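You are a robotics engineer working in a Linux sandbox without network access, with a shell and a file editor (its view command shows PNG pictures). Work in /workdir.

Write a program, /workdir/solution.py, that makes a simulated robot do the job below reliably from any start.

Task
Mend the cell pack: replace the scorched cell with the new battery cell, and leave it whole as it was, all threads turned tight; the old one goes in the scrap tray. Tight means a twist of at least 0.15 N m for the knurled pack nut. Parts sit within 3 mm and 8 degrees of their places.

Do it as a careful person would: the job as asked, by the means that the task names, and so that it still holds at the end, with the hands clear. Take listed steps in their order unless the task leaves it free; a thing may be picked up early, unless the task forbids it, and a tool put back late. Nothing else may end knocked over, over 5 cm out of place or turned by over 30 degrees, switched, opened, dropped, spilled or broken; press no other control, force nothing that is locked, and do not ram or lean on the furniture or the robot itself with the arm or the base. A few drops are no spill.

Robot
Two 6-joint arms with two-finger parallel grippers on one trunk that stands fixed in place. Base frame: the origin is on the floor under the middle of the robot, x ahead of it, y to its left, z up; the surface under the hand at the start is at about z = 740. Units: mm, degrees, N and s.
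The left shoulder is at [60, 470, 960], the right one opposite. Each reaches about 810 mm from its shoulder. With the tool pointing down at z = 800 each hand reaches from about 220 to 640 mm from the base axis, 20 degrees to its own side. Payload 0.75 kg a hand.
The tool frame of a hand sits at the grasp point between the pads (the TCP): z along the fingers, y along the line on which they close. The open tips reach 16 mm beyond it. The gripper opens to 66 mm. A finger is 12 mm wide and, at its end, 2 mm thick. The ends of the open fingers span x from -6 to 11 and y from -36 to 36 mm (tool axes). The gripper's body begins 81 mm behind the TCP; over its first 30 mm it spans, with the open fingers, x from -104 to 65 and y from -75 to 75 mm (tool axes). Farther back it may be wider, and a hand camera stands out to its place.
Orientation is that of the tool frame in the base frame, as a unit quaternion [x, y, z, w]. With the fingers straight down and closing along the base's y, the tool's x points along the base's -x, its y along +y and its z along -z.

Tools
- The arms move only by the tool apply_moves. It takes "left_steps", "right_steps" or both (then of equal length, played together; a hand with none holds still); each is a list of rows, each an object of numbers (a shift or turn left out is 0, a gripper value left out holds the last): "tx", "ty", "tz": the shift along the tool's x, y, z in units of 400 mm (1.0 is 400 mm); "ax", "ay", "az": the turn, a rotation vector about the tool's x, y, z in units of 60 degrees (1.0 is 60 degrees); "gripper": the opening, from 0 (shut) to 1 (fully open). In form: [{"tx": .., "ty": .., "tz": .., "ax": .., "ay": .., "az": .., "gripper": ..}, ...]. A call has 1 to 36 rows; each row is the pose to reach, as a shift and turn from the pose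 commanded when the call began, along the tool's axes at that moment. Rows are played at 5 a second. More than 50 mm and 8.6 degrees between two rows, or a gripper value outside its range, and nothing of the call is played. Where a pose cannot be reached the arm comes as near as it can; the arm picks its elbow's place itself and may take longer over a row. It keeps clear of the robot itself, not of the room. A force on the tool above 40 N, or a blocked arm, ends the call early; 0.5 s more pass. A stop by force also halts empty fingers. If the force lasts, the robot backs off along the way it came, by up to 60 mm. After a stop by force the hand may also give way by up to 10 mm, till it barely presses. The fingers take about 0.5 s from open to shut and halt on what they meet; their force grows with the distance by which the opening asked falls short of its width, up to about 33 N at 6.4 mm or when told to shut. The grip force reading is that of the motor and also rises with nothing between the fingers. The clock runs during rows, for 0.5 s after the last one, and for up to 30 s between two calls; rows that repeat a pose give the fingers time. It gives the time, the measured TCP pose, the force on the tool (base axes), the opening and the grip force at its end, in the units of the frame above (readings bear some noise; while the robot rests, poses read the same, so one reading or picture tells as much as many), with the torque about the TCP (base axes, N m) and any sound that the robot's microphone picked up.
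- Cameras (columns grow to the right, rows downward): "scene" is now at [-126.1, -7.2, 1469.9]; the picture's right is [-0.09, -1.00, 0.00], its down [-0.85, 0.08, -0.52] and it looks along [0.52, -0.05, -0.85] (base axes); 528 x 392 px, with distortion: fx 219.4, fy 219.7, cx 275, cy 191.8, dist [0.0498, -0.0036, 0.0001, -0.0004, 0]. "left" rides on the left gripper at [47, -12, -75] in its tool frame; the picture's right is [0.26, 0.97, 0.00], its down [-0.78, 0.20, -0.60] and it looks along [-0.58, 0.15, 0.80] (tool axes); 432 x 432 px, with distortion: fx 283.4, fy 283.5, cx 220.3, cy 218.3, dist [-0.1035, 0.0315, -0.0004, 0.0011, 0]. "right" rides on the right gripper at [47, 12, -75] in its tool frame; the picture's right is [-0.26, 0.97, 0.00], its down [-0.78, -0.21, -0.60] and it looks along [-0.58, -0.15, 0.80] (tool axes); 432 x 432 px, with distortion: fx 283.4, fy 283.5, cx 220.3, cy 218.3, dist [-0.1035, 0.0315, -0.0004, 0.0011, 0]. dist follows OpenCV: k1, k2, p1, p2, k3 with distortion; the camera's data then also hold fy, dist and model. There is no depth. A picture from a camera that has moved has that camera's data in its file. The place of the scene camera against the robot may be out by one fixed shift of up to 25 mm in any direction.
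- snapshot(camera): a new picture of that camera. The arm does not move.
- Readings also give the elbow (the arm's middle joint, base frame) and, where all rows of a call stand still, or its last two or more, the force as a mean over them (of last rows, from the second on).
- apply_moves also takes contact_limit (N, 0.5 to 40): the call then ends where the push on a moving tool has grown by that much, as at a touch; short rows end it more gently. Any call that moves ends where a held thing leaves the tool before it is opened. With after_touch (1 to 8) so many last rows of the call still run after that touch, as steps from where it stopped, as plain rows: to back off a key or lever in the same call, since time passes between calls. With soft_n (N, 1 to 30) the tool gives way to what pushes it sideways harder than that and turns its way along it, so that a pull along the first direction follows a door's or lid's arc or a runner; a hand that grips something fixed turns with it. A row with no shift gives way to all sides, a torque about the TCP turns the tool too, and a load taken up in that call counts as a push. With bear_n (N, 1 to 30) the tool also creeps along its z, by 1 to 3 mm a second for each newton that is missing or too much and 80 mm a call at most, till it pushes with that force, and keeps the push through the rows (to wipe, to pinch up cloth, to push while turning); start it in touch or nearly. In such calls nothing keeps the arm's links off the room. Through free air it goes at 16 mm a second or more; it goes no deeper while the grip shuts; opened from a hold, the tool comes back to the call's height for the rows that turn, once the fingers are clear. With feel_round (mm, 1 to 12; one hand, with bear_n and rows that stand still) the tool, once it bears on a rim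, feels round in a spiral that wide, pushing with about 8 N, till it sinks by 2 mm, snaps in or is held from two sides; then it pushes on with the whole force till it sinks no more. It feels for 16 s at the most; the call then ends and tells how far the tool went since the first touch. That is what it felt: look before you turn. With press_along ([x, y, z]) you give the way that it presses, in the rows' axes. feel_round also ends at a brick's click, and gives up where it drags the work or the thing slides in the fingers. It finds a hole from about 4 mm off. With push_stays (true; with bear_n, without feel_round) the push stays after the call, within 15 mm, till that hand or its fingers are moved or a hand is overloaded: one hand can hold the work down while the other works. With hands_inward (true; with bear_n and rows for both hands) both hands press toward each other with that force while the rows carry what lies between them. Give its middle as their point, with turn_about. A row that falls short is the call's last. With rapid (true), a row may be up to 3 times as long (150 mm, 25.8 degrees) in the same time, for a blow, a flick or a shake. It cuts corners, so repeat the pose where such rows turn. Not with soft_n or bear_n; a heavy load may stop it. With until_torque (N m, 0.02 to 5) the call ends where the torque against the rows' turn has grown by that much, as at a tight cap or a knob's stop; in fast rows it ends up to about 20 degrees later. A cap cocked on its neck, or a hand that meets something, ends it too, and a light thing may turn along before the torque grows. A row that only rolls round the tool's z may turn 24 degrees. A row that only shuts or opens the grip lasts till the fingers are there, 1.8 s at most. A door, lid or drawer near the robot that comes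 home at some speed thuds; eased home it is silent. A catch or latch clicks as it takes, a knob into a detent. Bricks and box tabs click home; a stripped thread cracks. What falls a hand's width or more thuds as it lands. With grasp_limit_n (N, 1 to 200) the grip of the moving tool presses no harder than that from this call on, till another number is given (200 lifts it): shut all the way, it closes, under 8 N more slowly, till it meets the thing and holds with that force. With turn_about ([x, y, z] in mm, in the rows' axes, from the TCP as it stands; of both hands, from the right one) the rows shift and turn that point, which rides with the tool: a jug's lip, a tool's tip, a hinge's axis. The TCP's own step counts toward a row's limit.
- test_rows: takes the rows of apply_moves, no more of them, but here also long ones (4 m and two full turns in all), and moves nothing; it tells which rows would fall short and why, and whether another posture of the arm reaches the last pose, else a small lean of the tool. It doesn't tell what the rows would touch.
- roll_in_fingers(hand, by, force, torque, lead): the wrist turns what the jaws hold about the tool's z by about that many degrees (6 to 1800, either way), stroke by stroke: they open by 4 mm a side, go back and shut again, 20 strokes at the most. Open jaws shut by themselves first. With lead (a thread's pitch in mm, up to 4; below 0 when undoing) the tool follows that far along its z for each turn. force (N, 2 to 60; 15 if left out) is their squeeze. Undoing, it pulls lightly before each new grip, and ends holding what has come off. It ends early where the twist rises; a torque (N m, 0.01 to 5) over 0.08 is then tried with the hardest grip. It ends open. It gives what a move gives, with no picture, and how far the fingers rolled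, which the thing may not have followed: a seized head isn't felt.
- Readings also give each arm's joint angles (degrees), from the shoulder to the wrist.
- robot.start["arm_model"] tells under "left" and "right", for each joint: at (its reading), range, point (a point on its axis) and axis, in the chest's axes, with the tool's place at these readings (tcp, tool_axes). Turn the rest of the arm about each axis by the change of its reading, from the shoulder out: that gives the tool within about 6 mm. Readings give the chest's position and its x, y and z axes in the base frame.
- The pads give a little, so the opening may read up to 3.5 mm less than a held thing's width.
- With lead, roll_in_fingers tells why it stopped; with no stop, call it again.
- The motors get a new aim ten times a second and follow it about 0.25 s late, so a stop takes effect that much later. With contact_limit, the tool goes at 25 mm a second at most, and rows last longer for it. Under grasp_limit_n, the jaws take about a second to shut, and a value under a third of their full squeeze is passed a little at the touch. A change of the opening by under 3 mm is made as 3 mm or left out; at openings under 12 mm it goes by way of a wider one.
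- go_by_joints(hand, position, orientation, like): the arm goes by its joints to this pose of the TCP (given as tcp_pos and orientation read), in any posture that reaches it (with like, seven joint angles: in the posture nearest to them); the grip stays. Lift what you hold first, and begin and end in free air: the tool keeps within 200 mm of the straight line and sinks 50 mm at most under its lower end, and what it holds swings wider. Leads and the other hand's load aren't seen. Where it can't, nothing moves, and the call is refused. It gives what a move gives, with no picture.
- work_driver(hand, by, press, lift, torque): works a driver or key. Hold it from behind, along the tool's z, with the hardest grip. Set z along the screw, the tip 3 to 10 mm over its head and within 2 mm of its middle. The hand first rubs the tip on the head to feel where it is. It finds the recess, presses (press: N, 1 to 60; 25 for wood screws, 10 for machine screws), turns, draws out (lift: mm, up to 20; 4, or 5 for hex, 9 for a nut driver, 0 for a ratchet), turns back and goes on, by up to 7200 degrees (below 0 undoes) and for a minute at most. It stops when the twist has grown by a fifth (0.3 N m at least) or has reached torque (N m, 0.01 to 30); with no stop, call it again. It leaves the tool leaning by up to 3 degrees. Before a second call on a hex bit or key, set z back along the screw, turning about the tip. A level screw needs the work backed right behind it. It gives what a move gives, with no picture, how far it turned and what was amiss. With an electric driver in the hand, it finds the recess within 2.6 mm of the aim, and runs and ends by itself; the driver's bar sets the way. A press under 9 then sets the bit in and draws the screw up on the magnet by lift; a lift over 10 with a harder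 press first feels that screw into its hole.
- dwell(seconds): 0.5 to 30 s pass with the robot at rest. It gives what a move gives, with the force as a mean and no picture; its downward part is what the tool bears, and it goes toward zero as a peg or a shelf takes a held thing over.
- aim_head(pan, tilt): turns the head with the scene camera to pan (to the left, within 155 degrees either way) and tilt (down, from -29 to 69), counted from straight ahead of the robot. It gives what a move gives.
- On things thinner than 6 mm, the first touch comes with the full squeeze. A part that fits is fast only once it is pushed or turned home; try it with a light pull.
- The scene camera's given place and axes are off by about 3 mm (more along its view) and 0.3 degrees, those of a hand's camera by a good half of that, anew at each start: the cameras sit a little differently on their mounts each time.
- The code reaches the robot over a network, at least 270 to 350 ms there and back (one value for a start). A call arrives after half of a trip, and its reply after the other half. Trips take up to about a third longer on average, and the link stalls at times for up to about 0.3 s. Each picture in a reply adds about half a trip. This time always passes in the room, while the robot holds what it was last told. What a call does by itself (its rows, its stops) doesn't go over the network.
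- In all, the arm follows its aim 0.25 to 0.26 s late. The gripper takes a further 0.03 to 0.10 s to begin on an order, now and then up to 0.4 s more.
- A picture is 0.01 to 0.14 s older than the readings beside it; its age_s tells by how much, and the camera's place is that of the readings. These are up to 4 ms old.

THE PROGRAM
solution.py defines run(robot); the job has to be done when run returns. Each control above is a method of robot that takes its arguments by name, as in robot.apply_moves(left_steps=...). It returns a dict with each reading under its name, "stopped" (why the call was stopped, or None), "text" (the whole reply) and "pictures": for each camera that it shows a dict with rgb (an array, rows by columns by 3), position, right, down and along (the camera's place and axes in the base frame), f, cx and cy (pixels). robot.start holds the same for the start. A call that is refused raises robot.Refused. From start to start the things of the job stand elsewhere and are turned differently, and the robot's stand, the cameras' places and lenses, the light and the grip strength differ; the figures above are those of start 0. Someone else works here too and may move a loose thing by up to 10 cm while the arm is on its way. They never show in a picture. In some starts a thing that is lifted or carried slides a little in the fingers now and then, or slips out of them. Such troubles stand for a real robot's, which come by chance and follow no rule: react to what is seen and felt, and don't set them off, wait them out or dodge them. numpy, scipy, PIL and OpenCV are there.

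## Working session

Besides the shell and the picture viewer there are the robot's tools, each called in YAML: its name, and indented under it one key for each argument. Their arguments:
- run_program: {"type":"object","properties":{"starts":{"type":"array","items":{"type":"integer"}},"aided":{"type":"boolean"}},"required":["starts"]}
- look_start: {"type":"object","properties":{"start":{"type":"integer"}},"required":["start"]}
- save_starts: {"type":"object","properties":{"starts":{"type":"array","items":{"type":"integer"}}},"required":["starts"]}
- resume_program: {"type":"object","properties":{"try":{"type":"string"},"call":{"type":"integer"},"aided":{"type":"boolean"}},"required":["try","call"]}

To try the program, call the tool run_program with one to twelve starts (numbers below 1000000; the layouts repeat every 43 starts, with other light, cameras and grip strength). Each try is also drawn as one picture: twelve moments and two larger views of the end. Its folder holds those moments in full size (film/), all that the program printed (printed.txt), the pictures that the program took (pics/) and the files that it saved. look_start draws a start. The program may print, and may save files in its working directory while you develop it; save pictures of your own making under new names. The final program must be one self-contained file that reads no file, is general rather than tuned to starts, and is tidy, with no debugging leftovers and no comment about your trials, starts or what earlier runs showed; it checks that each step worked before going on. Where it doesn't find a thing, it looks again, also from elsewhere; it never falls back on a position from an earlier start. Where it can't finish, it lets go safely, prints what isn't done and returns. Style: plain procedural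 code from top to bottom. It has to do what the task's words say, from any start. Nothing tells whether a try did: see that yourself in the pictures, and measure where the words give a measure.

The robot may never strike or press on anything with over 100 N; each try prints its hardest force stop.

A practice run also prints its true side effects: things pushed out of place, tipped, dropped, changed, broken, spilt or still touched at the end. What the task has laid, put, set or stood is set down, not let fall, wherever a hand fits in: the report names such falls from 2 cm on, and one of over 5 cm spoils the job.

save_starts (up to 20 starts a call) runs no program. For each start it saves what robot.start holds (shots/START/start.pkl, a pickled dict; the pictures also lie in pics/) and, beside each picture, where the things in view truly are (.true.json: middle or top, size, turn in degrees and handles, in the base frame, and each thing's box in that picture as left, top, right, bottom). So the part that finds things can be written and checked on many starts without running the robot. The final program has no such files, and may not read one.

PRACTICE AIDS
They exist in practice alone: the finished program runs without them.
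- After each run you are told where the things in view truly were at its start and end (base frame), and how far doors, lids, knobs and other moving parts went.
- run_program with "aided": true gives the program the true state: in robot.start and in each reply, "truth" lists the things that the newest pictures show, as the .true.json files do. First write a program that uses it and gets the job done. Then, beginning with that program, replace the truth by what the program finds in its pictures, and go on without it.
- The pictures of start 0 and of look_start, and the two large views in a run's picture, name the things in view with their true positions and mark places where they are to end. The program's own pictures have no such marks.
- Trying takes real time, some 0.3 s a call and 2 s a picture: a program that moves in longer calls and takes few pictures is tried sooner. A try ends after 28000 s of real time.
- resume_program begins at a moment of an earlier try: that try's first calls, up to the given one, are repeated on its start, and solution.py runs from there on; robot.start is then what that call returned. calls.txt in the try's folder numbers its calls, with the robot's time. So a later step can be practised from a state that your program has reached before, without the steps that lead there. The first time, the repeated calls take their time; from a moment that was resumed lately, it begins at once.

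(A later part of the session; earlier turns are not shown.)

```bash
cd /workdir && cmp solution.py final_066.py && echo same && python3 -m py_compile solution.py && echo compiles && wc -l solution.py && grep -nE "open\(|truth|\.save\(|imwrite|pickle|np\.load" solution.py | head
```

```text
same
compiles
2078 solution.py
```

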